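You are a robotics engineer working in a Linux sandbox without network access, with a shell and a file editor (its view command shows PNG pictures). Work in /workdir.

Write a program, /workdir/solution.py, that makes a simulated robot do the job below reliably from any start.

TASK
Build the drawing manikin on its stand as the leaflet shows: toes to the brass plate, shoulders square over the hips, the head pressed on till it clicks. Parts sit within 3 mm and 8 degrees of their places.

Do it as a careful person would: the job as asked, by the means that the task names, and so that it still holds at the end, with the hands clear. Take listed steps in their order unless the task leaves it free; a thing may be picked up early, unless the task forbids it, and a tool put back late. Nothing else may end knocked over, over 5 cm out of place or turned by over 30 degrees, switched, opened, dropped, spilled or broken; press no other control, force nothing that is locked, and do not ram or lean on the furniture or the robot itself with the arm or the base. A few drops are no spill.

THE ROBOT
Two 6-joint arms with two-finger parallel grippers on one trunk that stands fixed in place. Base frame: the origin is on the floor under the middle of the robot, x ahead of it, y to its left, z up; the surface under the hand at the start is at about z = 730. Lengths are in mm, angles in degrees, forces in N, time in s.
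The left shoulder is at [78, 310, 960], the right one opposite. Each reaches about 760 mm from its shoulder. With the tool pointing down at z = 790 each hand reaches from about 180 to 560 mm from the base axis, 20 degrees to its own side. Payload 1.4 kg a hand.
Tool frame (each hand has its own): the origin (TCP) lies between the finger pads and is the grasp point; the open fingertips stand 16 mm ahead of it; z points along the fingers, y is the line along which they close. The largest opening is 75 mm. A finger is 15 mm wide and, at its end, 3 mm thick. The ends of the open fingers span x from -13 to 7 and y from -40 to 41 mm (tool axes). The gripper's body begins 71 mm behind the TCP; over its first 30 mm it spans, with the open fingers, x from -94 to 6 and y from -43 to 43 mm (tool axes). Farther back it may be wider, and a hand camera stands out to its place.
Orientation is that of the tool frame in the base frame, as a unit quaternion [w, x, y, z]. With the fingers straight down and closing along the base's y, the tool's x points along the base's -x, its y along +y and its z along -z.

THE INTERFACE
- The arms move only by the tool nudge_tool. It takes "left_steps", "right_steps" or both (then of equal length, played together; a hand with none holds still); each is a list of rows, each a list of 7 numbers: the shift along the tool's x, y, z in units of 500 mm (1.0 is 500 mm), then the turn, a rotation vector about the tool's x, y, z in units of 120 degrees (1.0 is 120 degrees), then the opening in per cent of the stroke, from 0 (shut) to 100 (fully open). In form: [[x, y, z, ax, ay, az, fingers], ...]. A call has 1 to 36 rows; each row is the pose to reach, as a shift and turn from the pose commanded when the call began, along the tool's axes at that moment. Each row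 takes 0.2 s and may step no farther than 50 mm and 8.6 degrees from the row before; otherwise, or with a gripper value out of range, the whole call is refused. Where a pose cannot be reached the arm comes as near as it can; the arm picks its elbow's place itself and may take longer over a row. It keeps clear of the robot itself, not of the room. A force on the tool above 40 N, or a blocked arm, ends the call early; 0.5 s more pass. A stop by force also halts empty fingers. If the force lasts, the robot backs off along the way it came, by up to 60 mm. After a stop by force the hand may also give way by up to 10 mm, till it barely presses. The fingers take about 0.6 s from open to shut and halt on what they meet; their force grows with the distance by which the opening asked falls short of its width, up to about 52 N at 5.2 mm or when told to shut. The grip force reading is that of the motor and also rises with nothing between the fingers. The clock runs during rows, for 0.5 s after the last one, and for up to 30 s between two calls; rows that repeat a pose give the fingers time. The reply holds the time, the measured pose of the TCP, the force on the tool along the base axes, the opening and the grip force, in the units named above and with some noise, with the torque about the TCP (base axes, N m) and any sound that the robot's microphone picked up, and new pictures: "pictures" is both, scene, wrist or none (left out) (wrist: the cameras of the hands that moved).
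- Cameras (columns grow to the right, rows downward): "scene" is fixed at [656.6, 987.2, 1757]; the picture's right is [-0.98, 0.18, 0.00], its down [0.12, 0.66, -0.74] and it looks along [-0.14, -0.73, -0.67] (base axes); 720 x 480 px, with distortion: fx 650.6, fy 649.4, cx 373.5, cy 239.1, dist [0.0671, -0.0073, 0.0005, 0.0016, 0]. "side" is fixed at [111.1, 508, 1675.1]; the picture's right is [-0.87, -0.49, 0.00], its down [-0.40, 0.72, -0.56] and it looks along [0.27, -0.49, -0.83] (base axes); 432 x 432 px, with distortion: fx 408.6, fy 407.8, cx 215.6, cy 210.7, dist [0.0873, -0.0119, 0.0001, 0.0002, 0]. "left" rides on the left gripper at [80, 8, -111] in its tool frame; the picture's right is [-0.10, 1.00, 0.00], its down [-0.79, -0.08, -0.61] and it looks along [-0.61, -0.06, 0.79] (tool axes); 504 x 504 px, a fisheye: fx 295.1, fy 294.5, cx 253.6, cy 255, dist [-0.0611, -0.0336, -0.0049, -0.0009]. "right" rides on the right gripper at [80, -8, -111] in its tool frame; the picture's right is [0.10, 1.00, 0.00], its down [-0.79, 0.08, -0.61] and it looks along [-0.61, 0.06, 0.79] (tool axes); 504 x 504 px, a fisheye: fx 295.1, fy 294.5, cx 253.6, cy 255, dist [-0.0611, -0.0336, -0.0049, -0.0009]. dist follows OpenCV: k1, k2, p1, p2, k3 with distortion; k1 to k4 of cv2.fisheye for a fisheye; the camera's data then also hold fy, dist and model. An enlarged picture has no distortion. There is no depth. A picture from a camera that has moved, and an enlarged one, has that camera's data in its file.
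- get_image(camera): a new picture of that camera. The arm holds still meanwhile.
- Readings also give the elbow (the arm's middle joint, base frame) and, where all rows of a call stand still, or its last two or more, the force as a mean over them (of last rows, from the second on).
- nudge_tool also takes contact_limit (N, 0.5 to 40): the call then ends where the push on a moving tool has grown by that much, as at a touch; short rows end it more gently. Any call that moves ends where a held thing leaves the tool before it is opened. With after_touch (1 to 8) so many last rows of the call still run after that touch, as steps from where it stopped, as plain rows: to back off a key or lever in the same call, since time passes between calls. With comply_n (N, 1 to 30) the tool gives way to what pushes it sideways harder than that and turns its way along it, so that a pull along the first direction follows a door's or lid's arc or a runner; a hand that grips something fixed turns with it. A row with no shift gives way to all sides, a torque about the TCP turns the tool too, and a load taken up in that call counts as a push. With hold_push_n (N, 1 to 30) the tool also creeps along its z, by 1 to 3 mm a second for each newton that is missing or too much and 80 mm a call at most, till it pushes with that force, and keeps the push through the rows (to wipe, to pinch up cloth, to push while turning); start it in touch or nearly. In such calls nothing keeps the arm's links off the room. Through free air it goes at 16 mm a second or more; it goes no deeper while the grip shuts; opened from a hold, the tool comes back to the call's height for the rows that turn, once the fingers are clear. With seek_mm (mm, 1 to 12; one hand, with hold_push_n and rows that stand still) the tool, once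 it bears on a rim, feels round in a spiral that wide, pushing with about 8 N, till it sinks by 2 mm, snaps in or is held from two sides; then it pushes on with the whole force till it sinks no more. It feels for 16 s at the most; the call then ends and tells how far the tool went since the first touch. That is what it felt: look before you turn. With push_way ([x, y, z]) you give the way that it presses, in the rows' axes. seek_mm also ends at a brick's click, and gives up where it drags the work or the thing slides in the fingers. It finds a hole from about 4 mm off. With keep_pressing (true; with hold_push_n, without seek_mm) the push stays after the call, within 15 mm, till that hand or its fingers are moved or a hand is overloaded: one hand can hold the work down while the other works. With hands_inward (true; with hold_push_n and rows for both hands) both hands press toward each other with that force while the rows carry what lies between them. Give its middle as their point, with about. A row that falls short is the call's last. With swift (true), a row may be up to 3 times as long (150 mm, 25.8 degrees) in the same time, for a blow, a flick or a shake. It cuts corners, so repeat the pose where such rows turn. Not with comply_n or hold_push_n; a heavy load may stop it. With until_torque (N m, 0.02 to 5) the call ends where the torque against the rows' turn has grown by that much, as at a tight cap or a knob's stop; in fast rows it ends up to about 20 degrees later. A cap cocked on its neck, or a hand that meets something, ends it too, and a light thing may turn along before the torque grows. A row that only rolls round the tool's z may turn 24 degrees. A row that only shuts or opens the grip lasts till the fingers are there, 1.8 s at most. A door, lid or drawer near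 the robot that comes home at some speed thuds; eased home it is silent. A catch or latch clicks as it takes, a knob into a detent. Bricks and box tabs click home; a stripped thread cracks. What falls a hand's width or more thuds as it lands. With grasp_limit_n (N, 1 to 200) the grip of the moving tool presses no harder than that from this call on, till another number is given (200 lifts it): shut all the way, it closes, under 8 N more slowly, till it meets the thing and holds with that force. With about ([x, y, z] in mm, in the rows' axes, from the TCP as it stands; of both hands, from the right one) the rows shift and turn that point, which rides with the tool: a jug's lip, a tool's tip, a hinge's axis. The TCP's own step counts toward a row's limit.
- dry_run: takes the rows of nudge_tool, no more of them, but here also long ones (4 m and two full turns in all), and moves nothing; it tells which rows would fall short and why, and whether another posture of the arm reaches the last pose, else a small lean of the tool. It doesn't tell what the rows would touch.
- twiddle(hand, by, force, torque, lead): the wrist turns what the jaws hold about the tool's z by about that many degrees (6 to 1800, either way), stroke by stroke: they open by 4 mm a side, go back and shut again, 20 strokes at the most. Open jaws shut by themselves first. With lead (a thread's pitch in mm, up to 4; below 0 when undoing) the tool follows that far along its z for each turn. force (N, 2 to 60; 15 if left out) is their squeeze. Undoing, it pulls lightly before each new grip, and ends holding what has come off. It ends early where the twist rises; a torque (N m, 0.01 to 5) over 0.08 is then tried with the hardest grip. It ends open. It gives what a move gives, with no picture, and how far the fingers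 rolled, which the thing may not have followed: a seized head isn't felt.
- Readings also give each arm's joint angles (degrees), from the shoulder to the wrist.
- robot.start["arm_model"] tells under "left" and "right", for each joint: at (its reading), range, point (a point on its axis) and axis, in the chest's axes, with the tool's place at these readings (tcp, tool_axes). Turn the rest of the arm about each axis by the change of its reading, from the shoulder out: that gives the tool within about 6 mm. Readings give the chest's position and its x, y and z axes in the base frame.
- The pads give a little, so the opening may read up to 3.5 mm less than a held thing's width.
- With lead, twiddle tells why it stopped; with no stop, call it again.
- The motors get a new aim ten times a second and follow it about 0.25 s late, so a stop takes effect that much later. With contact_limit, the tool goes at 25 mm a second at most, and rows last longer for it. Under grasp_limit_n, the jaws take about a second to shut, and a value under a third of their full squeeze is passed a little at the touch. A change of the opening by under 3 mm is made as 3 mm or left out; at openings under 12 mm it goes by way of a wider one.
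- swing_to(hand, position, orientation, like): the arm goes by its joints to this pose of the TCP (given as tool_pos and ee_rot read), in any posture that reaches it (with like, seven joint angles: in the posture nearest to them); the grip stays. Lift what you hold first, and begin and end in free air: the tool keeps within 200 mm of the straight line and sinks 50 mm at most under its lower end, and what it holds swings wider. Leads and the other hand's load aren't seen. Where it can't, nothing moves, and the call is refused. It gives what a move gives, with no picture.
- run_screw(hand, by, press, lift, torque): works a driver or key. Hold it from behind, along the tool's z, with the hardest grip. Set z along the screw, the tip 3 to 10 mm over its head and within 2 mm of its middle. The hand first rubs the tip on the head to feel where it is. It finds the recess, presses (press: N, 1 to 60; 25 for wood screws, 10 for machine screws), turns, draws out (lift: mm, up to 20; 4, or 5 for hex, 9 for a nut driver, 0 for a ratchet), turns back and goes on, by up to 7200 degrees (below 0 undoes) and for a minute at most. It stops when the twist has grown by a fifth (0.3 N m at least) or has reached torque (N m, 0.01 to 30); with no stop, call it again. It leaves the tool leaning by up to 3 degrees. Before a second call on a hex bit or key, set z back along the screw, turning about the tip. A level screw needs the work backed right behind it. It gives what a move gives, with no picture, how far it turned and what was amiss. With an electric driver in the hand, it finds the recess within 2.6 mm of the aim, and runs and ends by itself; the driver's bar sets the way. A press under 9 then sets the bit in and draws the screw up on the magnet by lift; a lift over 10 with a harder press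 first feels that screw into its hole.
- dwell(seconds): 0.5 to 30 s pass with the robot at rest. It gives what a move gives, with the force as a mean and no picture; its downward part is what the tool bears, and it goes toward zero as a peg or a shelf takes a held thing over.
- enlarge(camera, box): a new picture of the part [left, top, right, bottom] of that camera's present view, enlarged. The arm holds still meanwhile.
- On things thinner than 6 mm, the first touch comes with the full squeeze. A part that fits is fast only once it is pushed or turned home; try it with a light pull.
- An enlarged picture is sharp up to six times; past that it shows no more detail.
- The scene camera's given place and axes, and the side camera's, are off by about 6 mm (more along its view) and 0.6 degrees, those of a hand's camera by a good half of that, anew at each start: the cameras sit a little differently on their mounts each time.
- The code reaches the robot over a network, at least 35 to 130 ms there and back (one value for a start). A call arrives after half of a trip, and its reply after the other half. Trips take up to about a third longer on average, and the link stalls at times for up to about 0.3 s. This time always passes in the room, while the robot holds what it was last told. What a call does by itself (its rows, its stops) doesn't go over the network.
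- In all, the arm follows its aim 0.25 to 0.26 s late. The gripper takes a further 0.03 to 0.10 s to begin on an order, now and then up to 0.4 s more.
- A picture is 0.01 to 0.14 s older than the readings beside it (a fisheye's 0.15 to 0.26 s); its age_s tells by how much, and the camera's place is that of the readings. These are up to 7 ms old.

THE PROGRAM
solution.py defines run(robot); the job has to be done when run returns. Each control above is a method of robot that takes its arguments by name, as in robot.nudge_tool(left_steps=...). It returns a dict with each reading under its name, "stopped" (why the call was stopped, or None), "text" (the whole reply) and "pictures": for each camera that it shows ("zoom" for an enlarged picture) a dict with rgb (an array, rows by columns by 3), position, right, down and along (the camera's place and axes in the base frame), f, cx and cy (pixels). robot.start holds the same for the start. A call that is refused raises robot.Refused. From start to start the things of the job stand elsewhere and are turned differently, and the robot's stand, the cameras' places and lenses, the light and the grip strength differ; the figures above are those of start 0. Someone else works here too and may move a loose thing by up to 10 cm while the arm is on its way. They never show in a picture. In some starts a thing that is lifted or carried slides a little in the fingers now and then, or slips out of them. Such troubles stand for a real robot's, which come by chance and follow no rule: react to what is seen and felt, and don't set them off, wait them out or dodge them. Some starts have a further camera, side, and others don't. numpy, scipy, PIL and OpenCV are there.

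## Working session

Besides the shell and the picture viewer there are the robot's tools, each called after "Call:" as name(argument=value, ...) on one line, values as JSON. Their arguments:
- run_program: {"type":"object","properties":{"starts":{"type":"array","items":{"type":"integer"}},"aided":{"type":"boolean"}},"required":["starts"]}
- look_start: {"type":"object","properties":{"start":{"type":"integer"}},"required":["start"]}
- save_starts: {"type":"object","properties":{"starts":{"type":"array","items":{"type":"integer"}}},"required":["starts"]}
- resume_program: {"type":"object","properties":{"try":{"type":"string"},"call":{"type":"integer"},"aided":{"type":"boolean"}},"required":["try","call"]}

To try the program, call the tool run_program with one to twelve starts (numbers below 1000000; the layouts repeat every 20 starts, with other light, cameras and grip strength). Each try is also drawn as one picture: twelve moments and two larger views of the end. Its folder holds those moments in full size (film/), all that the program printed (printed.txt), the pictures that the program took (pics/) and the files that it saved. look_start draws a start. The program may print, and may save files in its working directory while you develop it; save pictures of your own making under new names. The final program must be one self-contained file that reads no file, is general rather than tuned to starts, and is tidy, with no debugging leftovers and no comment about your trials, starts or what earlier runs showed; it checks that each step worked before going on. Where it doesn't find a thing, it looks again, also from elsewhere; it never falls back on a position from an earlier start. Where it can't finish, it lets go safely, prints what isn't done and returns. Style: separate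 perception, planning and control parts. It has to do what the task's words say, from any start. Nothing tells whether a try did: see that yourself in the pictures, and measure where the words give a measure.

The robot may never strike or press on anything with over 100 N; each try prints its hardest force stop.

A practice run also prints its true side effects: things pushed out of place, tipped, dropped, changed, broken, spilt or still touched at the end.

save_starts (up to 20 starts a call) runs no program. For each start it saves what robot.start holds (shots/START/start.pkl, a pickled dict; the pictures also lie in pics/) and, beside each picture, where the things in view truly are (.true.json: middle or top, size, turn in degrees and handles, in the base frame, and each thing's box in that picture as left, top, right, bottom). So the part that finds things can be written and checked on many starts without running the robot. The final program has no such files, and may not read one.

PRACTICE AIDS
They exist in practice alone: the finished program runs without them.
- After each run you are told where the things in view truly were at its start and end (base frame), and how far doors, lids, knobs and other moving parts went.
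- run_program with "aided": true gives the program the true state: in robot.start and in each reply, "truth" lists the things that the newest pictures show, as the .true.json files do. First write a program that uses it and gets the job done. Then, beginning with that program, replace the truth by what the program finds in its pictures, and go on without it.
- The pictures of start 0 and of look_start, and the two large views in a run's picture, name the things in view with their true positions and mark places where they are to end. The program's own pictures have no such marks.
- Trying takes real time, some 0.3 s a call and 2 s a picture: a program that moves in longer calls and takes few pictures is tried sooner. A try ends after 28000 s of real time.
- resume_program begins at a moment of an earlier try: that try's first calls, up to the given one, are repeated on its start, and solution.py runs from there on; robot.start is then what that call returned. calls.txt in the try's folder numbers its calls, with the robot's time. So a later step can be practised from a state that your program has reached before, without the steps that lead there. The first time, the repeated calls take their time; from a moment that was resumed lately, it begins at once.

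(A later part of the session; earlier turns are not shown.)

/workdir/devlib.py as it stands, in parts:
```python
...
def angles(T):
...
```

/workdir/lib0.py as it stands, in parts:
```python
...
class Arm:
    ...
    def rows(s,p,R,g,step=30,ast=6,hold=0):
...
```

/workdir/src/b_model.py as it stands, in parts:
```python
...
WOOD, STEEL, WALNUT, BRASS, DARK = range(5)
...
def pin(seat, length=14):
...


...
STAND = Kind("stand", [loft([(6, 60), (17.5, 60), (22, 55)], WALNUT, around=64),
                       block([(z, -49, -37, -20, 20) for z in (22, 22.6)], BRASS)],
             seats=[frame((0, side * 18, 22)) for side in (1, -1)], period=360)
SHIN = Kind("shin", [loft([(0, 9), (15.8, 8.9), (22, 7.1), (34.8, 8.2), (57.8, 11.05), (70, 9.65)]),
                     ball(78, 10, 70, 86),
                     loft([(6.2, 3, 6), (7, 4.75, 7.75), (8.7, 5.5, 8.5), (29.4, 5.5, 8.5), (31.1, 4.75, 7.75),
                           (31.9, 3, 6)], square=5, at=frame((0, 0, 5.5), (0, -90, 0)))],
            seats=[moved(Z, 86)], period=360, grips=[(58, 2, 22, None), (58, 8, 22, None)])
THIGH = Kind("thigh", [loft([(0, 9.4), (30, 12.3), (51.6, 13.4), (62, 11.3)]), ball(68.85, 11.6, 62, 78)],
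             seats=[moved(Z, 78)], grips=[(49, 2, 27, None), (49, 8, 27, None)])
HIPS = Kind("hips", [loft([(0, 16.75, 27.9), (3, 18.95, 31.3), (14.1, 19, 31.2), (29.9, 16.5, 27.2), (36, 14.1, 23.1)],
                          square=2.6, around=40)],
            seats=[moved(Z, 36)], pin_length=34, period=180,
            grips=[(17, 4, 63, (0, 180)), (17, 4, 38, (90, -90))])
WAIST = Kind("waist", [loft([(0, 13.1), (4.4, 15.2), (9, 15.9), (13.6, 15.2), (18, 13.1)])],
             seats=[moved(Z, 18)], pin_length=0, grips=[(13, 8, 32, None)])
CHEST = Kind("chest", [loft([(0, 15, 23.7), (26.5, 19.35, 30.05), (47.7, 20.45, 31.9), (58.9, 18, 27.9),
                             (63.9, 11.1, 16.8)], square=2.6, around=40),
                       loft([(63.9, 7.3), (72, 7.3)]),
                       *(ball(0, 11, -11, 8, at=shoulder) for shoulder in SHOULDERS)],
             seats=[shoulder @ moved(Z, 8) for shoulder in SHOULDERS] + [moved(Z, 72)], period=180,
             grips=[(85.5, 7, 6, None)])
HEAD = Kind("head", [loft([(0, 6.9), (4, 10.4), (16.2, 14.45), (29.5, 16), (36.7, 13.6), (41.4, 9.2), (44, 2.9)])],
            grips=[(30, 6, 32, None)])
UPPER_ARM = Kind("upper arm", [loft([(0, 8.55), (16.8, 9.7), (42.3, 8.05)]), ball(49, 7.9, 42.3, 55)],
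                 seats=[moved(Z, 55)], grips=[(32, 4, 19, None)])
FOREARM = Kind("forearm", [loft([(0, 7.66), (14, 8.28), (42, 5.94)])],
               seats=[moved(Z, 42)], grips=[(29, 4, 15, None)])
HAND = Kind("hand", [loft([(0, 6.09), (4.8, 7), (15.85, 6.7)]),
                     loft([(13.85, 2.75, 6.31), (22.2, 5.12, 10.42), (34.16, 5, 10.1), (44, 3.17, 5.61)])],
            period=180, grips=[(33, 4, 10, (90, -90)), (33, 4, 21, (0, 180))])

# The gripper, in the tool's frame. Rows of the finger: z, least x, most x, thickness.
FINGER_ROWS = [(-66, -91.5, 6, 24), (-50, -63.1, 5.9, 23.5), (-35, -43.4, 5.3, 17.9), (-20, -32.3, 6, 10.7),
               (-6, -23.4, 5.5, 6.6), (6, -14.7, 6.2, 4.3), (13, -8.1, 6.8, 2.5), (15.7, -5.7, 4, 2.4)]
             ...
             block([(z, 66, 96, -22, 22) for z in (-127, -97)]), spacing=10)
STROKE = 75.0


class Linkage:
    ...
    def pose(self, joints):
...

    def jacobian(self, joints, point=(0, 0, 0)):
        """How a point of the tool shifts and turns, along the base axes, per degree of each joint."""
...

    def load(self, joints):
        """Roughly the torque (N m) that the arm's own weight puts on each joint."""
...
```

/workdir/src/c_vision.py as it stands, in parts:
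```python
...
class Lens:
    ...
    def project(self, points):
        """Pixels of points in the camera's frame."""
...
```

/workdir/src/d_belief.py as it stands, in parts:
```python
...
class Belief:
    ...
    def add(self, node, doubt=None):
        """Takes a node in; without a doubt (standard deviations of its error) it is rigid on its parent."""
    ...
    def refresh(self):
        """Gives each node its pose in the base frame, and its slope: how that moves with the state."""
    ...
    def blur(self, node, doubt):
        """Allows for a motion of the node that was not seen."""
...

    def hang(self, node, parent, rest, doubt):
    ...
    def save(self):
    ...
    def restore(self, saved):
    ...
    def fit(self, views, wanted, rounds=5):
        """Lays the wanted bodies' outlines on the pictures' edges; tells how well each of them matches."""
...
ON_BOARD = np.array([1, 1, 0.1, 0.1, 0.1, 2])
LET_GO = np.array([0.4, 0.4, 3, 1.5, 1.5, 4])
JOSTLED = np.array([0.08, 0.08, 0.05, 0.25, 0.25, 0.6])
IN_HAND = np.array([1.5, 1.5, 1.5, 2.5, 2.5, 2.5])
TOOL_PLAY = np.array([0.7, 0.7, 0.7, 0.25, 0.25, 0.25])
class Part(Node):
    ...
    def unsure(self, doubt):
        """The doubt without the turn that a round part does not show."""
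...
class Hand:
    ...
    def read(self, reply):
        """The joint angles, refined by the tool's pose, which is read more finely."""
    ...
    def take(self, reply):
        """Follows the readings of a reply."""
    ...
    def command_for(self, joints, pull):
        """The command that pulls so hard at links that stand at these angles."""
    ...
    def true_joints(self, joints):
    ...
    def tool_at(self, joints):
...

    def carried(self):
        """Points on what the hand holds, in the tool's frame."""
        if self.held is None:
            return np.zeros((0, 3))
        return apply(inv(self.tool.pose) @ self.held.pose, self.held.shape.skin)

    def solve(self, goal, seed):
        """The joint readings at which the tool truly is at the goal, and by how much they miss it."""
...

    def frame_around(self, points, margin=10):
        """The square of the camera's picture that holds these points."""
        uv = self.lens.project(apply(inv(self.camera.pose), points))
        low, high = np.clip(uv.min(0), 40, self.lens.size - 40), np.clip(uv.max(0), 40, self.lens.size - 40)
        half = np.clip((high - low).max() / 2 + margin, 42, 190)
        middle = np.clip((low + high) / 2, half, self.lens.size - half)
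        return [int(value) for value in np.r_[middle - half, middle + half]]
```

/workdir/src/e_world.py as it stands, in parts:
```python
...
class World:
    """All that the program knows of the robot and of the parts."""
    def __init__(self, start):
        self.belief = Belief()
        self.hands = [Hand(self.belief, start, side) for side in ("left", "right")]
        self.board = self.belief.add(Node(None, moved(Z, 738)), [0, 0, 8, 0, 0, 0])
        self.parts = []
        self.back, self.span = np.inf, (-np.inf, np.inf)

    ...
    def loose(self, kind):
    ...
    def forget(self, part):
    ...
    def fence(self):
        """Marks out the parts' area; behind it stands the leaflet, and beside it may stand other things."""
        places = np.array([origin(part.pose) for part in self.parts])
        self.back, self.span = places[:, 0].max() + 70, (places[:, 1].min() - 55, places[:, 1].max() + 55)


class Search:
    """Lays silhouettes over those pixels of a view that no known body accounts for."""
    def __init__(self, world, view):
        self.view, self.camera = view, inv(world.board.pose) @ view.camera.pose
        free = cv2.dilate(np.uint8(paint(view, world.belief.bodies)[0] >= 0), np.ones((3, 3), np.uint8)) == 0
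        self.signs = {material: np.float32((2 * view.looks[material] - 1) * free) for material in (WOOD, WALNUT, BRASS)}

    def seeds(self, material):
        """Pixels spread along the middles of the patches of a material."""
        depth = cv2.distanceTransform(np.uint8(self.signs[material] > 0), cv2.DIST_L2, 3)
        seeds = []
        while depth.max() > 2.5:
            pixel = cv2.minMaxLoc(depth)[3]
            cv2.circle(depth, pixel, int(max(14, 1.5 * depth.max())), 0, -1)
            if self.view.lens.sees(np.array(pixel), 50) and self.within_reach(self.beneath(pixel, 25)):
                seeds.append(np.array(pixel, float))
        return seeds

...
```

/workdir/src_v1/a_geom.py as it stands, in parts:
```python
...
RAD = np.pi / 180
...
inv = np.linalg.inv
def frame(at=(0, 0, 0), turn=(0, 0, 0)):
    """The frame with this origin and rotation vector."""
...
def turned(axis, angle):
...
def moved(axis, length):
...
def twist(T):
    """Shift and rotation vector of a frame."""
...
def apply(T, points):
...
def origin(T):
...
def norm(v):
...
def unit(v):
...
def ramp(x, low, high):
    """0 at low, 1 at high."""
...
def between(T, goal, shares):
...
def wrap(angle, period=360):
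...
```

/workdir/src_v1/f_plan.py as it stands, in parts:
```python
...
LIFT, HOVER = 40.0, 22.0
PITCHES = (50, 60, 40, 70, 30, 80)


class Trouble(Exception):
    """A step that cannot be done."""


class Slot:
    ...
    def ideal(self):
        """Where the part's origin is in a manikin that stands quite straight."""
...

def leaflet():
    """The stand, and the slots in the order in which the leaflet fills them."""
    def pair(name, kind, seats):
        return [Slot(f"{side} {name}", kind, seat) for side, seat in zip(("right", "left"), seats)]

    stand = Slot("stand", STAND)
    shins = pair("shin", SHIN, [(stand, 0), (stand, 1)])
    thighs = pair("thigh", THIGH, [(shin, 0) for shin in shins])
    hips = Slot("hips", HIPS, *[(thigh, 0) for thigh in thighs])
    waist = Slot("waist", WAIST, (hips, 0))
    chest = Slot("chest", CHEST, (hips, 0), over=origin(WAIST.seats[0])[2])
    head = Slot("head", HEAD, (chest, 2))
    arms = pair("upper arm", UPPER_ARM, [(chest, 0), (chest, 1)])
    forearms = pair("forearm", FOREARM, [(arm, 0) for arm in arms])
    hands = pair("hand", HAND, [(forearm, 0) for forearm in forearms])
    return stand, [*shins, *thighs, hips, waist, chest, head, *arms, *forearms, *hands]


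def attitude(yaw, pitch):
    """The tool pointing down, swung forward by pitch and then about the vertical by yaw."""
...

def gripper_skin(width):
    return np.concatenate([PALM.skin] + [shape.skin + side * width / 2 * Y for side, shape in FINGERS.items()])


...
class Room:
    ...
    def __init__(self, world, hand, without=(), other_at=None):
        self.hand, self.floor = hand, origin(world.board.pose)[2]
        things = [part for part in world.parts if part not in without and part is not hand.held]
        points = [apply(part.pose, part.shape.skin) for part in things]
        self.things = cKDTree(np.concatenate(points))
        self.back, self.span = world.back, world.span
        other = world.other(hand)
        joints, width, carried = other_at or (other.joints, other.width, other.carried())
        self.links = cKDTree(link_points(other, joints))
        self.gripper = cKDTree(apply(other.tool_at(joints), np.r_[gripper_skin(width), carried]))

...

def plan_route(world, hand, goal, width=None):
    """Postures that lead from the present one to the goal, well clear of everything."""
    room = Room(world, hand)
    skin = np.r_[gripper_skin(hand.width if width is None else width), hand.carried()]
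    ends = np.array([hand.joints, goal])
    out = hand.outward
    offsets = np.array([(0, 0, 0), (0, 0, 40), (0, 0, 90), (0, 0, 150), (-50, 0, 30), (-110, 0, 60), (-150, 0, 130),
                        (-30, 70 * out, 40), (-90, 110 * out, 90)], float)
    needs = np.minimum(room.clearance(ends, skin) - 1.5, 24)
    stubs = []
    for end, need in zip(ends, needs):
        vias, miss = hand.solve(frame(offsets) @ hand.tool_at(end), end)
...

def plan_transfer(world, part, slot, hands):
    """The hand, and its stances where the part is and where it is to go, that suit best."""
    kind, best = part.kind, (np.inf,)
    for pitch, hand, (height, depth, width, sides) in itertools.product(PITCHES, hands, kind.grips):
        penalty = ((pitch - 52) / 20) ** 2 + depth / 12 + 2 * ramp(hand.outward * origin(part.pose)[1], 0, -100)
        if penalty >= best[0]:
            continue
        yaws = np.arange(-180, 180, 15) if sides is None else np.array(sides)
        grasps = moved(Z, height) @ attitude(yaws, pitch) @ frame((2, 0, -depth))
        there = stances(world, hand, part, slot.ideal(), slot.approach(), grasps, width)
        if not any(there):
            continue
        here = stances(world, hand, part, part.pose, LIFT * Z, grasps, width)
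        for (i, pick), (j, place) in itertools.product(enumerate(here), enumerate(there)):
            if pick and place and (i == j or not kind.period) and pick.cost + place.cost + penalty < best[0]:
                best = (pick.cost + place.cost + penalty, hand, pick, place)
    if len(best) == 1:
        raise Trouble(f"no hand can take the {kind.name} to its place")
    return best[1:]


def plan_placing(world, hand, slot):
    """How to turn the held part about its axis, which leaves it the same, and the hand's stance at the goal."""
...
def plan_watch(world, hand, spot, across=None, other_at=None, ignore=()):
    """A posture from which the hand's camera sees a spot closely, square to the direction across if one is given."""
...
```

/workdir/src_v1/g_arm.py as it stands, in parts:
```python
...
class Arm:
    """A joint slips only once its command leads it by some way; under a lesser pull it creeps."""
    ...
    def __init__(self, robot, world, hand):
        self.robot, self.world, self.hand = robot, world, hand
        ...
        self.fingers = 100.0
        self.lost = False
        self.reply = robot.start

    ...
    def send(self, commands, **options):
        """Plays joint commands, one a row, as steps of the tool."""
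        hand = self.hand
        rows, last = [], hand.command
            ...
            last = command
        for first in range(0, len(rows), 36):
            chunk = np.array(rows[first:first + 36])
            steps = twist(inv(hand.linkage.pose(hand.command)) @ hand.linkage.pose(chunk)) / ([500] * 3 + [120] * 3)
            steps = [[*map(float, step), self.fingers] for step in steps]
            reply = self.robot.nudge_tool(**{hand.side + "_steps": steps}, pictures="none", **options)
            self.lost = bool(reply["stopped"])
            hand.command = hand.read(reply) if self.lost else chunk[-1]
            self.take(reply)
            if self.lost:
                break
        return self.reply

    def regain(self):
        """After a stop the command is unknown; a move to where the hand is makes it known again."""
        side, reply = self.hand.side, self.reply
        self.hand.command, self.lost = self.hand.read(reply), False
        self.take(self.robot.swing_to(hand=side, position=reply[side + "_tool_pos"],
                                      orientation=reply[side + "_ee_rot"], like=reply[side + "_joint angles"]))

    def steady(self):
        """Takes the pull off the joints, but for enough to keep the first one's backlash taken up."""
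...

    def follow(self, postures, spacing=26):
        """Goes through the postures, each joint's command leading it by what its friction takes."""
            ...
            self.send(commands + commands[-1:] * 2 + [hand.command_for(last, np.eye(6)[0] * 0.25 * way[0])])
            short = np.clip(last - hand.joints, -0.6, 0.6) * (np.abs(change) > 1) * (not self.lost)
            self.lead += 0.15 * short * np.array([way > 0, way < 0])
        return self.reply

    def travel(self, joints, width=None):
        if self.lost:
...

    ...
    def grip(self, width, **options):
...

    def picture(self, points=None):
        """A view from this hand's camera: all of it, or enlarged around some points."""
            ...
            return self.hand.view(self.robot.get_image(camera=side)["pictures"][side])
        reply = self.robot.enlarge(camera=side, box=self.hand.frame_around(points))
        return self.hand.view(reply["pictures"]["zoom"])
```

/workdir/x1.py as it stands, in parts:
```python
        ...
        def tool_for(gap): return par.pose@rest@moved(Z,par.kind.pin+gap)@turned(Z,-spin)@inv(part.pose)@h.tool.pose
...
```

View /workdir/v/a.jpg

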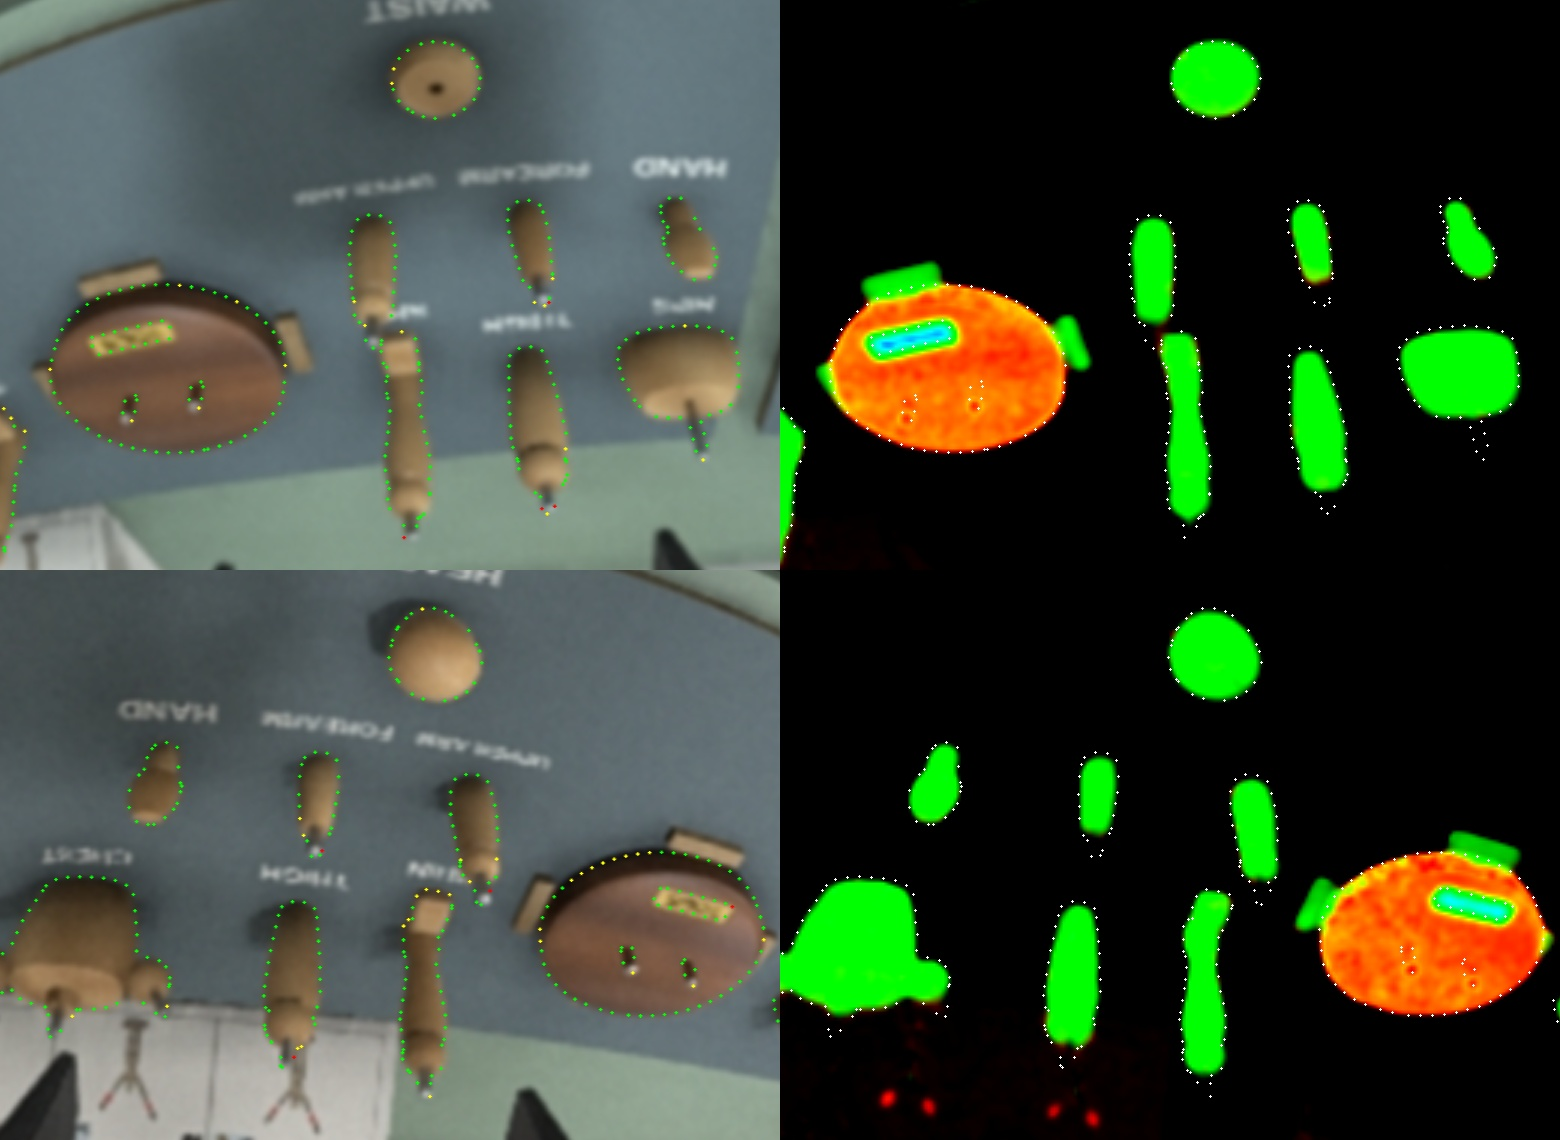

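```bash
cd /workdir && python3 - <<'E'
def sub(f,a,b):
    s=open(f).read(); assert s.count(a)==1,(f,a,s.count(a)); open(f,'w').write(s.replace(a,b))
f='src/e_world.py'
sub(f,'''        self.signs = {material: np.float32((2 * view.looks[material] - 1) * free) for material in (WOOD, WALNUT, BRASS)}
''','''        cross = cv2.getStructuringElement(cv2.MORPH_CROSS, (3, 3))
        self.signs = {material: np.float32((2 * cv2.dilate(view.looks[material], cross) - 1) * free)
                      for material in (WOOD, WALNUT, BRASS)}
''')
sub(f,'while depth.max() > 2.5:','while depth.max() > 3.5:')
sub(f,'''        self.parts = []
''','''        self.parts, self.pegs = [], np.zeros((0, 3))
''')
sub(f,'''        places = np.array([origin(part.pose) for part in self.parts])
''','''        places = np.array([origin(part.pose) for part in self.parts])
        self.pegs = np.array([origin(part.pose @ moved(Z, 10)) for part in self.parts if part.kind is not WAIST])
''')
f='src/b_model.py'
sub(f,'''
# The gripper, in''','''PARTS = [SHIN, THIGH, HIPS, WAIST, CHEST, HEAD, UPPER_ARM, FOREARM, HAND]

# The gripper, in''')
f='src/f_plan.py'
sub(f,'PITCHES = (50, 60, 40, 70, 30, 80)','PITCHES = (50, 57, 42, 64, 72, 33, 80)')
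sub(f,'self.things = cKDTree(np.concatenate(points))','self.things = cKDTree(np.concatenate([np.zeros((1, 3)), world.pegs] + points))')
sub(f,'''class Trouble(Exception):''','''LOOKOUTS = [((340, 170, 980), 0, 30), ((340, 130, 1000), 25, 25), ((370, 330, 960), -35, 32), ((340, 290, 1020), 0, 30),
            ((300, 60, 930), -15, 20), ((330, 260, 900), 10, 22)]  # for the left hand: place, yaw and pitch


class Trouble(Exception):''')
sub(f,'PITCHES = (50, 57, 42, 64, 72, 33, 80)\n\n\n','PITCHES = (50, 57, 42, 64, 72, 33, 80)\n')

f='src/g_arm.py'
s=open(f).read()
i=s.index('        for first in range(0, len(rows), 36):'); j=s.index('    def steady')
s=s[:i]+'''        for first in range(0, len(rows), 36):
            chunk = np.array(rows[first:first + 36])
            steps = twist(inv(hand.linkage.pose(hand.command)) @ hand.linkage.pose(chunk)) / ([500] * 3 + [120] * 3)
            steps = [[*map(float, step), self.fingers] for step in steps]
            reply = self.robot.nudge_tool(**{hand.side + "_steps": steps}, pictures="none", **options)
            if reply["stopped"]:
                self.regain(reply)
                raise Trouble(f"the {hand.side} arm was stopped: {reply['stopped']}")
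            hand.command = chunk[-1]
            self.take(reply)
        return self.reply

    def regain(self, reply):
        """After a stop the command is unknown; a move to where the hand is makes it known again."""
        side = self.hand.side
        self.hand.command = self.hand.read(reply)
        self.take(self.robot.swing_to(hand=side, position=reply[side + "_tool_pos"],
                                      orientation=reply[side + "_ee_rot"], like=reply[side + "_joint angles"]))

'''+s[j:]
i=s.index('    def travel'); j=s.index('    def grip')
s=s[:i]+'''    def travel(self, joints):
        self.follow(plan_route(self.world, self.hand, joints))

    def slide(self, goal, spacing=12):
        """A straight move of the tool, as far as the arm reaches; it ends some two millimetres off."""
        tool = self.hand.tool.pose
        count = int(norm(origin(goal) - origin(tool)) / 20) + 1
        joints, miss = self.hand.solve(between(tool, goal, np.arange(1, count + 1) / count), self.hand.joints)
        self.follow(joints[np.maximum.accumulate(miss) < 3], spacing)

    def creep(self, point, goal, axis=Z, across=0.2, along=0.6):
        """Brings a point of the tool to a goal, slowly: across the axis sooner than along it.

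        It gives up when a joint slips or when the point comes no nearer.
        """
        hand = self.hand
        distances = [np.inf] * 6
        while True:
            at = apply(hand.tool.pose, point)
            height = (goal - at) @ axis
            aside = goal - at - height * axis
            distances.append(2 * norm(aside) + abs(height))
            if (norm(aside) < across and abs(height) < along) or min(distances[-6:]) > min(distances[:-6]) - 0.25:
                break
            straight = ramp(hand.joints[2], 85, 55)
            limit = self.CREEP_PULL * [1, 1, 1 - 0.25 * straight, 1, 1, 1]
            J = hand.linkage.jacobian(hand.true_joints(hand.joints), point)[:3]
            seconds = np.linalg.pinv(J * limit * self.CREEP_RATE) @ (aside + np.clip(height, -1, 1) * axis)
            duration = max(np.abs(seconds).max(), 3.5)
            pull = limit * seconds / duration - np.eye(6)[2] * (0.1 + 0.2 * straight)
            self.send([hand.command_for(hand.joints, pull)] * int(min(duration - 1.5, 6) / 0.2))
            if norm(apply(hand.tool.pose, point) - at) > 2:
                break
        self.steady()

    def press(self, tool, point, force):
        """Pulls at the joints so that a point of the tool, posed so, bears with this force on what it touches."""
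        hand = self.hand
        joints = hand.solve(tool, hand.joints)[0]
        torque = force @ hand.linkage.jacobian(hand.true_joints(joints), point)[:3] / RAD / 1000
        command = hand.command_for(joints, torque / self.STIFFNESS)
        return self.send(list(np.linspace(hand.command, command, 4)[1:]) + [command] * 2)

'''+s[j:]
s=s.replace("        self.lost = False\n","").replace(" * (not self.lost)","").replace('''np.array([way > 0, way < 0])
        return self.reply
''','''np.array([way > 0, way < 0])
''')
s=s.rstrip('\n')+'\n\n\n'
open(f,'w').write(s)
sub('src/f_plan.py','def plan_route(world, hand, goal, width=None):','def plan_route(world, hand, goal):')
sub('src/f_plan.py','gripper_skin(hand.width if width is None else width)','gripper_skin(hand.width)')
E
cat > src/h_job.py <<'E'
# ======================================================================================
# Control 2: looking, and the job step by step.
# ======================================================================================


def outline(*parts):
    return np.concatenate([apply(part.pose, part.shape.points) for part in parts])


class Eyes:
    """Takes pictures with the hands' cameras and brings the world up to date with them."""

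    def __init__(self, world, arms, slots):
        self.world, self.belief, self.arms, self.slots = world, world.belief, arms, slots

    def missing(self):
        """The kinds of which the leaflet needs more than have been found."""
        known = [part.kind for part in self.world.parts]
        needed = [slot.kind for slot in self.slots]
        return {kind for kind in needed if known.count(kind) < needed.count(kind)}

    def glance(self, hand):
        """A whole picture from one hand, which tells where that hand truly is."""
        view = self.arms[hand].picture()
        held = [each.held for each in self.world.hands]
        for stand in self.world.loose(STAND):
            if self.belief.doubt(stand, hand.camera)[:3].max() > 6:
                self.belief.fit([view], [stand])
        self.belief.fit([view], [part for part in self.world.parts if part not in held] + hand.fingers)
        return view

    def discover(self, hand):
        """Looks for the missing things from where the hand is."""
        view = self.glance(hand)
        for material, kinds in ((WALNUT, [STAND]), (WOOD, PARTS)):
            if not self.missing() & set(kinds):
                continue
            search = Search(self.world, view)
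            tried = []
            for guesses in sorted((search.guesses(kinds, pixel) for pixel in search.seeds(material)),
                                  key=lambda guesses: -guesses[0][0]):
                best, kind, rest = guesses[0]
                points = apply(self.world.board.pose @ rest, kind.shape.points)
                if (any(score > max(best - 0.2, 0.4) and each in self.missing() for score, each, _ in guesses)
                        and all(norm(points.mean(0) - place) > 22 for place in tried)):
                    tried.append(points.mean(0))
                    self.identify(hand, kinds, points)

    def identify(self, hand, kinds, points):
        """Tells from an enlarged picture what stands about these points, and takes it in if it is missing."""
        view = self.arms[hand].picture(points, margin=16)
        pixel = view.lens.project(apply(inv(hand.camera.pose), (points.min(0) + points.max(0)) / 2))
        score, kind, rest = Search(self.world, view).guesses(kinds, pixel)[0]
        if score > 0.55 and kind in self.missing():
            saved = self.belief.save()
            part = self.world.add(kind, rest, ON_BOARD * [30, 30, 1, 1, 1, 6])
            if self.belief.fit([view], [part])[part] < 0.7:
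                self.world.forget(part)
                self.belief.restore(saved)

    def survey(self, hands, least=0):
        """Goes from lookout to lookout, to so many at least, until nothing is missing."""
        for count, (place, yaw, pitch) in enumerate(LOOKOUTS):
            for hand in hands:
                if count < least or self.missing():
                    lookout = frame(np.multiply(place, (1, hand.outward, 1))) @ attitude(yaw * hand.outward, pitch)
                    try:
                        self.arms[hand].travel(hand.solve(lookout, hand.home)[0])
                    except Trouble:
                        continue
                    self.discover(hand)
        for hand in hands:
            self.arms[hand].travel(hand.home)

    def measure(self, part, hands, doubt, around=np.zeros((0, 3))):
        """Finds a part anew in enlarged pictures, allowing for that much of an unseen motion, or else for more."""
        views = [self.arms[hand].picture(np.r_[outline(part), around]) for hand in hands]
        for hand in hands:
            self.belief.blur(hand.tool, TOOL_PLAY * 0.4)
        best, found = 0.4, None
        saved = self.belief.save()
        for scale in (1, 3, 8):
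            self.belief.blur(part, part.unsure(doubt * scale))
            score = self.belief.fit(views, self.world.parts)[part]
            if score > best + 0.08:
                best, found = score, self.belief.save()
            self.belief.restore(saved)
            if best > 0.82:
                break
        if found is None:
            raise Trouble(f"the {part.kind.name} is not where it was")
        self.belief.restore(found)

    def measure_at(self, slot, part, doubt):
        """Finds a part together with the top of what it is to rest on; tells its shift and turn from its place."""
        for other in self.slots[1:]:
            if other.part and other.part is not part:
                self.belief.blur(other.part, other.part.unsure(JOSTLED))
        below = apply(slot.target(), [(x, y, -45) for x in (-25, 25) for y in (-25, 25)])
        self.measure(part, self.world.hands, doubt, below)
        return slot.error(part)


class Builder:
    def __init__(self, robot):
        self.world = World(robot.start)
        self.belief = self.world.belief
        self.arms = {hand: Arm(robot, self.world, hand) for hand in self.world.hands}
        self.stand, self.slots = leaflet()
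        self.eyes = Eyes(self.world, self.arms, [self.stand] + self.slots)
        self.ways_out = {}
        self.part = None
        for hand in self.world.hands:
            self.belief.fit([hand.view(robot.start["pictures"][hand.side])], hand.fingers)

    # ---- Taking a part ----

    def fetch(self, slot):
        """Picks up a part for the slot; tells which hand holds it."""
        if not self.world.loose(slot.kind):
            self.eyes.survey(self.world.hands)
        if not self.world.loose(slot.kind):
            raise Trouble(f"no {slot.kind.name} is to be seen")
        place = origin(slot.ideal())
        self.part = min(self.world.loose(slot.kind), key=lambda part: norm(origin(part.pose) - place))
        hand, stance = plan_transfer(self.world, self.part, slot)
        self.pick(hand, self.part, stance)
        return hand

    def pick(self, hand, part, stance):
        arm = self.arms[hand]

        def grasp(share=0.0):
            return part.pose @ frame(stance.way * share) @ stance.grasp

        arm.grip(stance.opening)
        arm.travel(hand.solve(grasp(1), stance.joints)[0])
        self.eyes.glance(hand)
        self.eyes.measure(part, [hand], ON_BOARD * 2)
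        self.ways_out[hand] = part.pose[:3, :3] @ stance.way
        arm.slide(grasp(0.25))
        arm.slide(grasp(0.04), 6)
        arm.steady()
        for _ in range(4):
            self.eyes.measure(part, [hand], ON_BOARD * 0.5)
            excess = norm(origin(inv(grasp()) @ hand.tool.pose) / [2, 1.3, 2.5])
            if excess > 3.5:
                arm.slide(grasp(), 6)
                arm.steady()
            elif excess > 1:
                arm.creep(np.zeros(3), origin(between(grasp(), hand.tool.pose, 0.5 / excess)), across=0.4)
            if norm(origin(inv(grasp()) @ hand.tool.pose) / [2, 1.3, 2.5]) <= 1 and excess <= 3.5:
                break
        else:
            raise Trouble(f"the fingers do not come to stand around the {part.kind.name}")
        self.take_hold(hand, part, stance.width)
        del self.ways_out[hand]
        arm.slide(moved(Z, LIFT) @ hand.tool.pose)
        self.eyes.measure(part, [hand], IN_HAND)

    def take_hold(self, hand, part, width):
        arm = self.arms[hand]
        arm.grip(0, grasp_limit_n=20)
        if hand.width < EMPTY or abs(hand.width + 1 - width) > 5:
            raise Trouble(f"the fingers did not close on the {part.kind.name} as they should")
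        arm.grip(0, grasp_limit_n=40)
        rest = inv(hand.tool.pose) @ part.pose
        rest = moved(Y, -apply(rest, origin(inv(rest)) * Z)[1]) @ rest
        self.belief.hang(part, hand.tool, rest, part.unsure(IN_HAND))
        hand.held = part

    # ---- Putting it on ----

    def bring(self, hand, slot):
        """Carries the held part to over its pin, where the other hand watches it from the side."""
        part, other = hand.held, self.world.other(hand)
        spin, stance = plan_placing(self.world, hand, slot)
        self.belief.hang(part, hand.tool, inv(hand.tool.pose) @ part.pose @ turned(Z, -spin), part.unsure(IN_HAND))
        hover = hand.solve(hand.tool_for(slot.ideal(), slot.pin + HOVER), stance.joints)[0]
        spot = origin(slot.ideal() @ moved(Z, slot.pin))
        sight = spot - origin(hand.tool_for(slot.ideal(), slot.pin) @ hand.camera.rest)
        self.arms[other].travel(plan_watch(self.world, other, spot, sight, (hover, hand.width, hand.carried()),
                                           [part] + [below.part for below, _ in slot.seats]))
        self.eyes.glance(other)
        self.arms[hand].travel(hover)
        return stance

    def engage(self, hand, slot):
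        """Lines the socket up with the pin and lowers it until the pin is in."""
        arm, part = self.arms[hand], hand.held
        doubt = IN_HAND
        for _ in range(16):
            arm.steady()
            error = self.eyes.measure_at(slot, part, doubt)
            doubt = IN_HAND * 0.4
            target = slot.target()
            gap, aside, axis = error[2] - slot.pin, norm(error[:2]), target[:3, 2]
            self.ways_out[hand] = axis * (HOVER - gap)
            if gap < -1.2 and aside < 1.6:
                return
            if gap < 0.8 and aside > 1.1:
                arm.slide(moved(axis, 6 - gap) @ hand.tool.pose, 6)
            elif norm(origin(target) - origin(slot.ideal())) > 14:
                raise Trouble("the manikin is pushed aside")
            elif gap > 10 or aside > 4 or (gap > 0.8 and (norm(error[3:5]) > 2.5 or abs(error[5]) > 2)):
                arm.slide(hand.tool_for(target, slot.pin + 6), 6)
            else:
                goal = origin(target @ moved(Z, slot.pin + (1.8 if aside > 0.55 and gap > 0 else -3)))
                arm.creep(origin(inv(hand.tool.pose) @ part.pose), goal, axis)
        raise Trouble(f"the {slot.name} does not go onto its pin")

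    def lower(self, hand, slot):
        """Slides the held part down its pin."""
        for height in (0.5, -1.5, -3.5):
            self.arms[hand].slide(hand.tool_for(slot.ideal(), height), 4)
            error = self.eyes.measure_at(slot, hand.held, IN_HAND * 0.5)
            if error[2] < 1.5 and abs(error[5]) < 3:
                return

    def press_home(self, hand, slot):
        """Presses the held part down, harder and harder, until it clicks."""
        arm, part = self.arms[hand], hand.held
        place = slot.ideal()
        for force in (4, 8, 11, 13, 15, 16, 16):
            tool = hand.tool_for(place, origin(inv(place) @ part.pose)[2])
            text = arm.press(tool, origin(inv(hand.tool.pose) @ part.pose), -force * place[:3, 2])["text"]
            if "snap" in text or "click" in text:
                break
        arm.press(hand.tool.pose, np.zeros(3), np.zeros(3))
        arm.steady()
        self.eyes.measure_at(slot, part, IN_HAND)

    def let_go(self, hand, slot, stance):
        """Opens the fingers, and tells how far the part then is from its place."""
        part, carrier = hand.held, slot.carrier()
        height = max(slot.error(part)[2], 0)
        self.arms[hand].grip(stance.opening)
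        hand.held = None
        self.ways_out[hand] = slot.ideal()[:3, :3] @ stance.way
        rest = inv(carrier.pose) @ slot.target() @ moved(Z, min(height, 14) / 2)
        self.belief.hang(part, carrier, rest, part.unsure(LET_GO))
        return self.eyes.measure_at(slot, part, LET_GO * 0.5)

    def mount(self, hand, slot):
        part = hand.held
        stance = self.bring(hand, slot)
        self.engage(hand, slot)
        for again in range(3):
            if again:
                self.take_hold(hand, part, stance.width)
                self.eyes.measure_at(slot, part, IN_HAND)
            (self.press_home if slot.kind is HEAD else self.lower)(hand, slot)
            if sits(self.let_go(hand, slot, stance), 0.55):
                break
        slot.part = part
        self.part = None

    # ---- The job ----

    def withdraw(self):
        """Brings the hands back to their resting places."""
        for hand in list(self.ways_out):
            self.arms[hand].slide(frame(self.ways_out.pop(hand)) @ hand.tool.pose)
        for hand in sorted(self.world.hands, key=lambda hand: -origin(hand.tool.pose)[0]):
            if hand.held is None:
                self.arms[hand].travel(hand.home)

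    def recover(self):
        """Keeps a part that is still in the fingers; one that is not will have to be found again."""
        for hand, arm in self.arms.items():
            if hand.held:
                arm.grip(0)
                if hand.width < EMPTY:
                    hand.held = None
            if hand.held is None and arm.fingers == 0:
                arm.grip(min(hand.width + 22, STROKE))
        if self.part and not any(hand.held for hand in self.world.hands):
            self.world.forget(self.part)
            self.part = None
        self.withdraw()

    def fill(self, slot):
        for attempt in range(5):
            try:
                if attempt:
                    self.recover()
                if slot.part is None:
                    holder = next((hand for hand in self.world.hands if hand.held), None)
                    self.mount(holder or self.fetch(slot), slot)
                self.withdraw()
                return
            except Trouble as trouble:
                print(f"{slot.name}: {trouble}")
        raise Trouble(f"the {slot.name} could not be put on")

    def build(self):
        self.eyes.survey(self.world.hands, least=4)
        if STAND in self.eyes.missing():
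            raise Trouble("the stand is not to be seen")
        self.stand.part = self.world.loose(STAND)[0]
        self.world.fence()
        for slot in self.slots:
            self.fill(slot)


def run(robot):
    builder = Builder(robot)
    try:
        builder.build()
    except Trouble as trouble:
        print(f"Stopped: {trouble}.")
E
python3 - <<'E'
def sub(f,a,b):
    s=open(f).read(); assert s.count(a)==1,(f,a,s.count(a)); open(f,'w').write(s.replace(a,b))
f='/workdir/src/f_plan.py'
sub(f,'''

def leaflet():''','''
    def error(self, part):
        """The part's shift and turn from its place, less any turn that leaves it the same."""
        error = twist(inv(self.target()) @ part.pose)
        error[5] = wrap(error[5], part.kind.period) if part.kind.period else 0
        return error


def sits(error, share=1.0):
    """Whether a part that is so far from its place is within that share of the tolerance."""
    return norm(error[:3]) < 3 * share and norm(error[3:]) < 8 * share


def leaflet():''')
sub(f,'def plan_transfer(world, part, slot, hands):','def plan_transfer(world, part, slot):')
sub(f,'"""The hand, and its stances where the part is and where it is to go, that suit best."""','"""The hand and its stance around the part that suit best, both for taking it and for putting it on."""')
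sub(f,'itertools.product(PITCHES, hands, kind.grips)','itertools.product(PITCHES, world.hands, kind.grips)')
sub(f,'penalty, hand, pick, place)','penalty, hand, pick)')
f='/workdir/src/d_belief.py'
sub(f,'''    def carried(self):''','''    def tool_for(self, seat, height):
        """Where the tool is when the held part is that high over a seat."""
        return seat @ moved(Z, height) @ inv(self.held.pose) @ self.tool.pose

    def carried(self):''')
sub(f,'def frame_around(self, points, margin=10):','def frame_around(self, points, margin):')
f='/workdir/src/g_arm.py'
sub(f,'def picture(self, points=None):','def picture(self, points=None, margin=10):')
sub(f,'frame_around(points)','frame_around(points, margin)')
sub('/workdir/src/b_model.py','STROKE = 75.0\n','STROKE, EMPTY = 75.0, 1.5  # the fingers\' widest opening, and that under which they hold nothing\n')
E
cat > t2.py <<'E'
exec(open('dev.py').read())
st=pickle.load(open('shots/1/start.pkl','rb'))
W=World(st); P=known(W); B=W.belief; W.fence()
for h in W.hands: h.wrist.joints=h.home
B.refresh(); stand,slots=leaflet(); stand.part=P[-1]
for slot in slots:
    goal=slot.ideal(); part=min(W.loose(slot.kind),key=lambda p:norm(origin(p.pose)-origin(goal)))
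    t=time.time()
    try:
        h,pick=plan_transfer(W,part,slot)
        B.hang(part,h.tool,inv(pick.grasp),part.unsure(IN_HAND)); h.held=part; h.width=pick.width-1; spin,place=plan_placing(W,h,slot); h.held=None; h.width=75
        print(part.kind.name,h.side,'pick',angles(pick.grasp),origin(pick.grasp).round(0),pick.opening,pick.way.round(0),round(pick.cost,1),pick.joints.round(0),'\n     place',angles(place.grasp),place.opening,place.way.round(0),round(place.cost,1),place.joints.round(0),round(time.time()-t,1))
        t=time.time(); o=W.other(h); spot=origin(goal@moved(Z,slot.pin)); cam=origin(goal@place.grasp@h.camera.rest)
        q=plan_watch(W,o,spot,spot-cam,(place.joints,30,np.zeros((0,3))),[part]+[b.part for b,_ in slot.seats]); T=o.tool_at(q)
        print('     watch',angles(T),round(norm(origin(T@o.camera.rest)-spot)),'cross',round(np.degrees(np.arccos(unit(spot-cam)@unit(spot-origin(T@o.camera.rest))))),q.round(0),round(time.time()-t,1))
    except Trouble as e: print(part.kind.name,e)
    c=slot.carrier(); B.hang(part,c,inv(c.pose)@goal,part.unsure(LET_GO)); slot.part=part
E
export OMP_NUM_THREADS=1; python3 t2.py;  python3 t13.py runs/015_start3/d/00[58].pkl
```

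```text
shin left pick (-15, 50) [-3.  1. 58.] 44.0 [-27.   7.  61.] 0.2 [ 19.  39. 110. -19.  93.   3.] 
     place (-15, 50) 44.0 [-27.   7.  61.] 0.5 [ 33.  37. 106. -11. 104.  12.] 3.1
     watch (75, 50) 290 cross 84 [ 18.  28. 100.  20.  50. -45.] 0.2
shin right pick (75, 42) [-2. -7. 63.] 44.0 [ -6. -23.  63.] 0.7 [ 15.  52.  75.  29.  54. -53.] 
     place (75, 42) 44.0 [ -6. -23.  63.] 0.5 [ 27.  48.  77.  24.  60. -40.] 6.4
     watch (-15, 50) 290 cross 88 [ 48.  21. 134. -20. 115.  23.] 0.1
thigh left pick (-15, 50) [-3.  1. 49.] 49.0 [-29.   8.  65.] 0.0 [ 11.  38. 115. -23.  87.  -3.] 
     place (-45, 50) 49.0 [-22.  22.  65.] 0.3 [ 26.  29.  99.   4.  76. -13.] 1.9
     watch (45, 50) 290 cross 90 [ 31.   8. 127.  -4.  80.  -9.] 0.1
thigh right pick (15, 50) [-3. -1. 49.] 49.0 [-29.  -8.  65.] 0.2 [ 16.  39. 112. -21.  91.   1.] 
     place (75, 50) 49.0 [ -8. -29.  65.] 0.8 [ 25.  40.  78.  24.  54. -37.] 4.3
     watch (-15, 50) 290 cross 90 [ 48.   7. 126.   2. 115.  23.] 0.1
hips left pick (0, 50) [-4.  0. 18.] 75.0 [-46.   0.  98.] 5.2 [  3.  42. 118. -30.  93.   2.] 
     place (0, 50) 75.0 [-71.   0.  60.] 1.5 [ 38.  31.  84.  22. 118.  27.] 1.7
     watch (75, 50) 290 cross 78 [ 12.  20.  89.  43.  47. -51.] 0.1
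waist left pick (-30, 50) [-6.  4. 17.] 44.0 [-28.  16.  70.] 7.0 [ 19.  26. 158. -54.  82.  -7.] 
     place (-60, 50) 54.0 [-24.  41.  40.] 0.7 [ 25.  28.  80.  28.  64. -25.] 4.5
     watch (30, 50) 290 cross 94 [ 40.  -2. 106.  27.  98.   7.] 0.1
chest right pick (0, 64) [-7.  0. 87.] 28.0 [-27.   0.  43.] 0.0 [  6.  31. 130. -45.  95.   3.] 
     place (0, 64) 28.0 [-27.   0.  43.] 1.6 [ 45.  28.  69.  28. 129.  24.] 2.3
     watch (-75, 50) 290 cross 76 [  6.  20.  75.  62.  44. -59.] 0.1
head left pick (-75, 50) [-2.  6. 32.] 54.0 [-12.  46.  40.] 1.1 [ 49.  45. 105. -17.  70. -17.] 
     place (-30, 50) 54.0 [-41.  24.  40.] 2.9 [32. 26. 60. 44. 91.  1.] 3.1
     watch (60, 50) 290 cross 91 [ 19.   9.  76.  53.  60. -29.] 0.1
upper arm left pick (-15, 50) [-4.  1. 33.] 41.0 [-26.   7.  58.] 0.3 [ 25.  30. 136. -36.  98.   6.] 
     place (-15, 50) 41.0 [-26.   7.  58.] 0.2 [19. 10. 96. 12. 77. 26.] 2.5
     watch (60, 50) 290 cross 82 [ 26.  11.  77.  47.  65. -23.] 0.1
upper arm right pick (15, 50) [-4. -1. 33.] 41.0 [-26.  -7.  58.] 0.4 [ 31.  33. 131. -32. 102.  11.] 
     place (15, 50) 41.0 [-26.  -7.  58.] 0.3 [25. 13. 92. 13. 82. 29.] 2.6
     watch (-60, 62) 290 cross 82 [ 17.   1.  90.  36.  53. -24.] 0.1
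forearm left pick (-15, 50) [-4.  1. 30.] 37.0 [-24.   7.  54.] 0.1 [ 14.  29. 142. -40.  89.  -1.] 
     place (0, 50) 37.0 [-25.   0.  54.] 0.2 [19. 11. 79. 34. 87. 35.] 1.1
     watch (75, 75) 235 cross 82 [ 22.  22.  58.  34.  40. -19.] 0.1
forearm right pick (30, 50) [-4. -2. 30.] 37.0 [-22. -13.  54.] 0.1 [ 16.  30. 138. -37.  80.  -9.] 
     place (15, 50) 37.0 [-24.  -7.  54.] 0.2 [22. 11. 83. 23. 79. 27.] 1.8
     watch (-60, 62) 235 cross 81 [ 26.  15.  65.  43.  61. -17.] 0.0
hand left pick (0, 50) [-4.  0. 34.] 43.0 [-28.   0.  60.] 0.0 [  7.  26. 144. -40.  95.   4.] 
     place (0, 50) 43.0 [-28.   0.  60.] 0.5 [16. 13. 68. 44. 84. 33.] 0.4
     watch (60, 62) 290 cross 68 [ 31.  18.  50.  54.  64. -15.] 0.0
hand right pick (0, 50) [-4.  0. 34.] 43.0 [-28.   0.  60.] 0.1 [ 15.  27. 142. -38. 101.  10.] 
     place (0, 50) 43.0 [-28.  -0.  60.] 1.1 [22. 16. 64. 44. 89. 36.] 0.6
     watch (-60, 62) 290 cross 68 [ 24.  13.  56.  55.  59. -19.] 0.0
runs/015_start3/d/005.pkl 6 seeds 0.4
    stand      [ 8. -9.] yaw 0 stand:0.42 
runs/015_start3/d/005.pkl 24 seeds 2.4
    upper arm  [ 7. -0.] yaw 0 upper arm:0.76 hand:0.48 forearm:0.42 
    hand       [6. 4.] yaw 0 hand:0.76 forearm:0.54 upper arm:0.48 
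    forearm    [6. 1.] yaw 0 forearm:0.73 hand:0.69 upper arm:0.45 
    thigh      [12.  2.] yaw 0 thigh:0.69 waist:0.43 shin:0.42 
    upper arm  [  9. -10.] yaw 0 upper arm:0.68 hand:0.48 forearm:0.40 
    waist      [-7.  0.] yaw 0 head:0.67 waist:0.59 hand:0.45   <<<<
    shin       [10. -0.] yaw 0 shin:0.63 upper arm:0.53 hand:0.44 
    hips       [8. 4.] yaw 0 hips:0.61 forearm:0.34 hand:0.34 
runs/015_start3/d/008.pkl 5 seeds 0.3
    stand      [10.  8.] yaw 0 stand:0.38 
runs/015_start3/d/008.pkl 18 seeds 1.8
    upper arm  [ 9. -0.] yaw 0 upper arm:0.74 hand:0.47 forearm:0.37 
    hand       [ 7. -4.] yaw 0 hand:0.74 forearm:0.52 upper arm:0.47 
    head       [ 5. -1.] yaw 0 head:0.71 waist:0.42 hand:0.41 
    forearm    [ 8. -2.] yaw 0 forearm:0.71 hand:0.65 upper arm:0.44 
    thigh      [13. -3.] yaw 0 thigh:0.69 shin:0.42 waist:0.41 
    shin       [11. -1.] yaw 0 shin:0.63 thigh:0.53 hand:0.43 
    chest      [10. -7.] yaw 0 chest:0.61 hips:0.33 waist:0.26 
    chest      [71. 22.] yaw 0 waist:0.38 hand:0.26 forearm:0.23   <<<<
```

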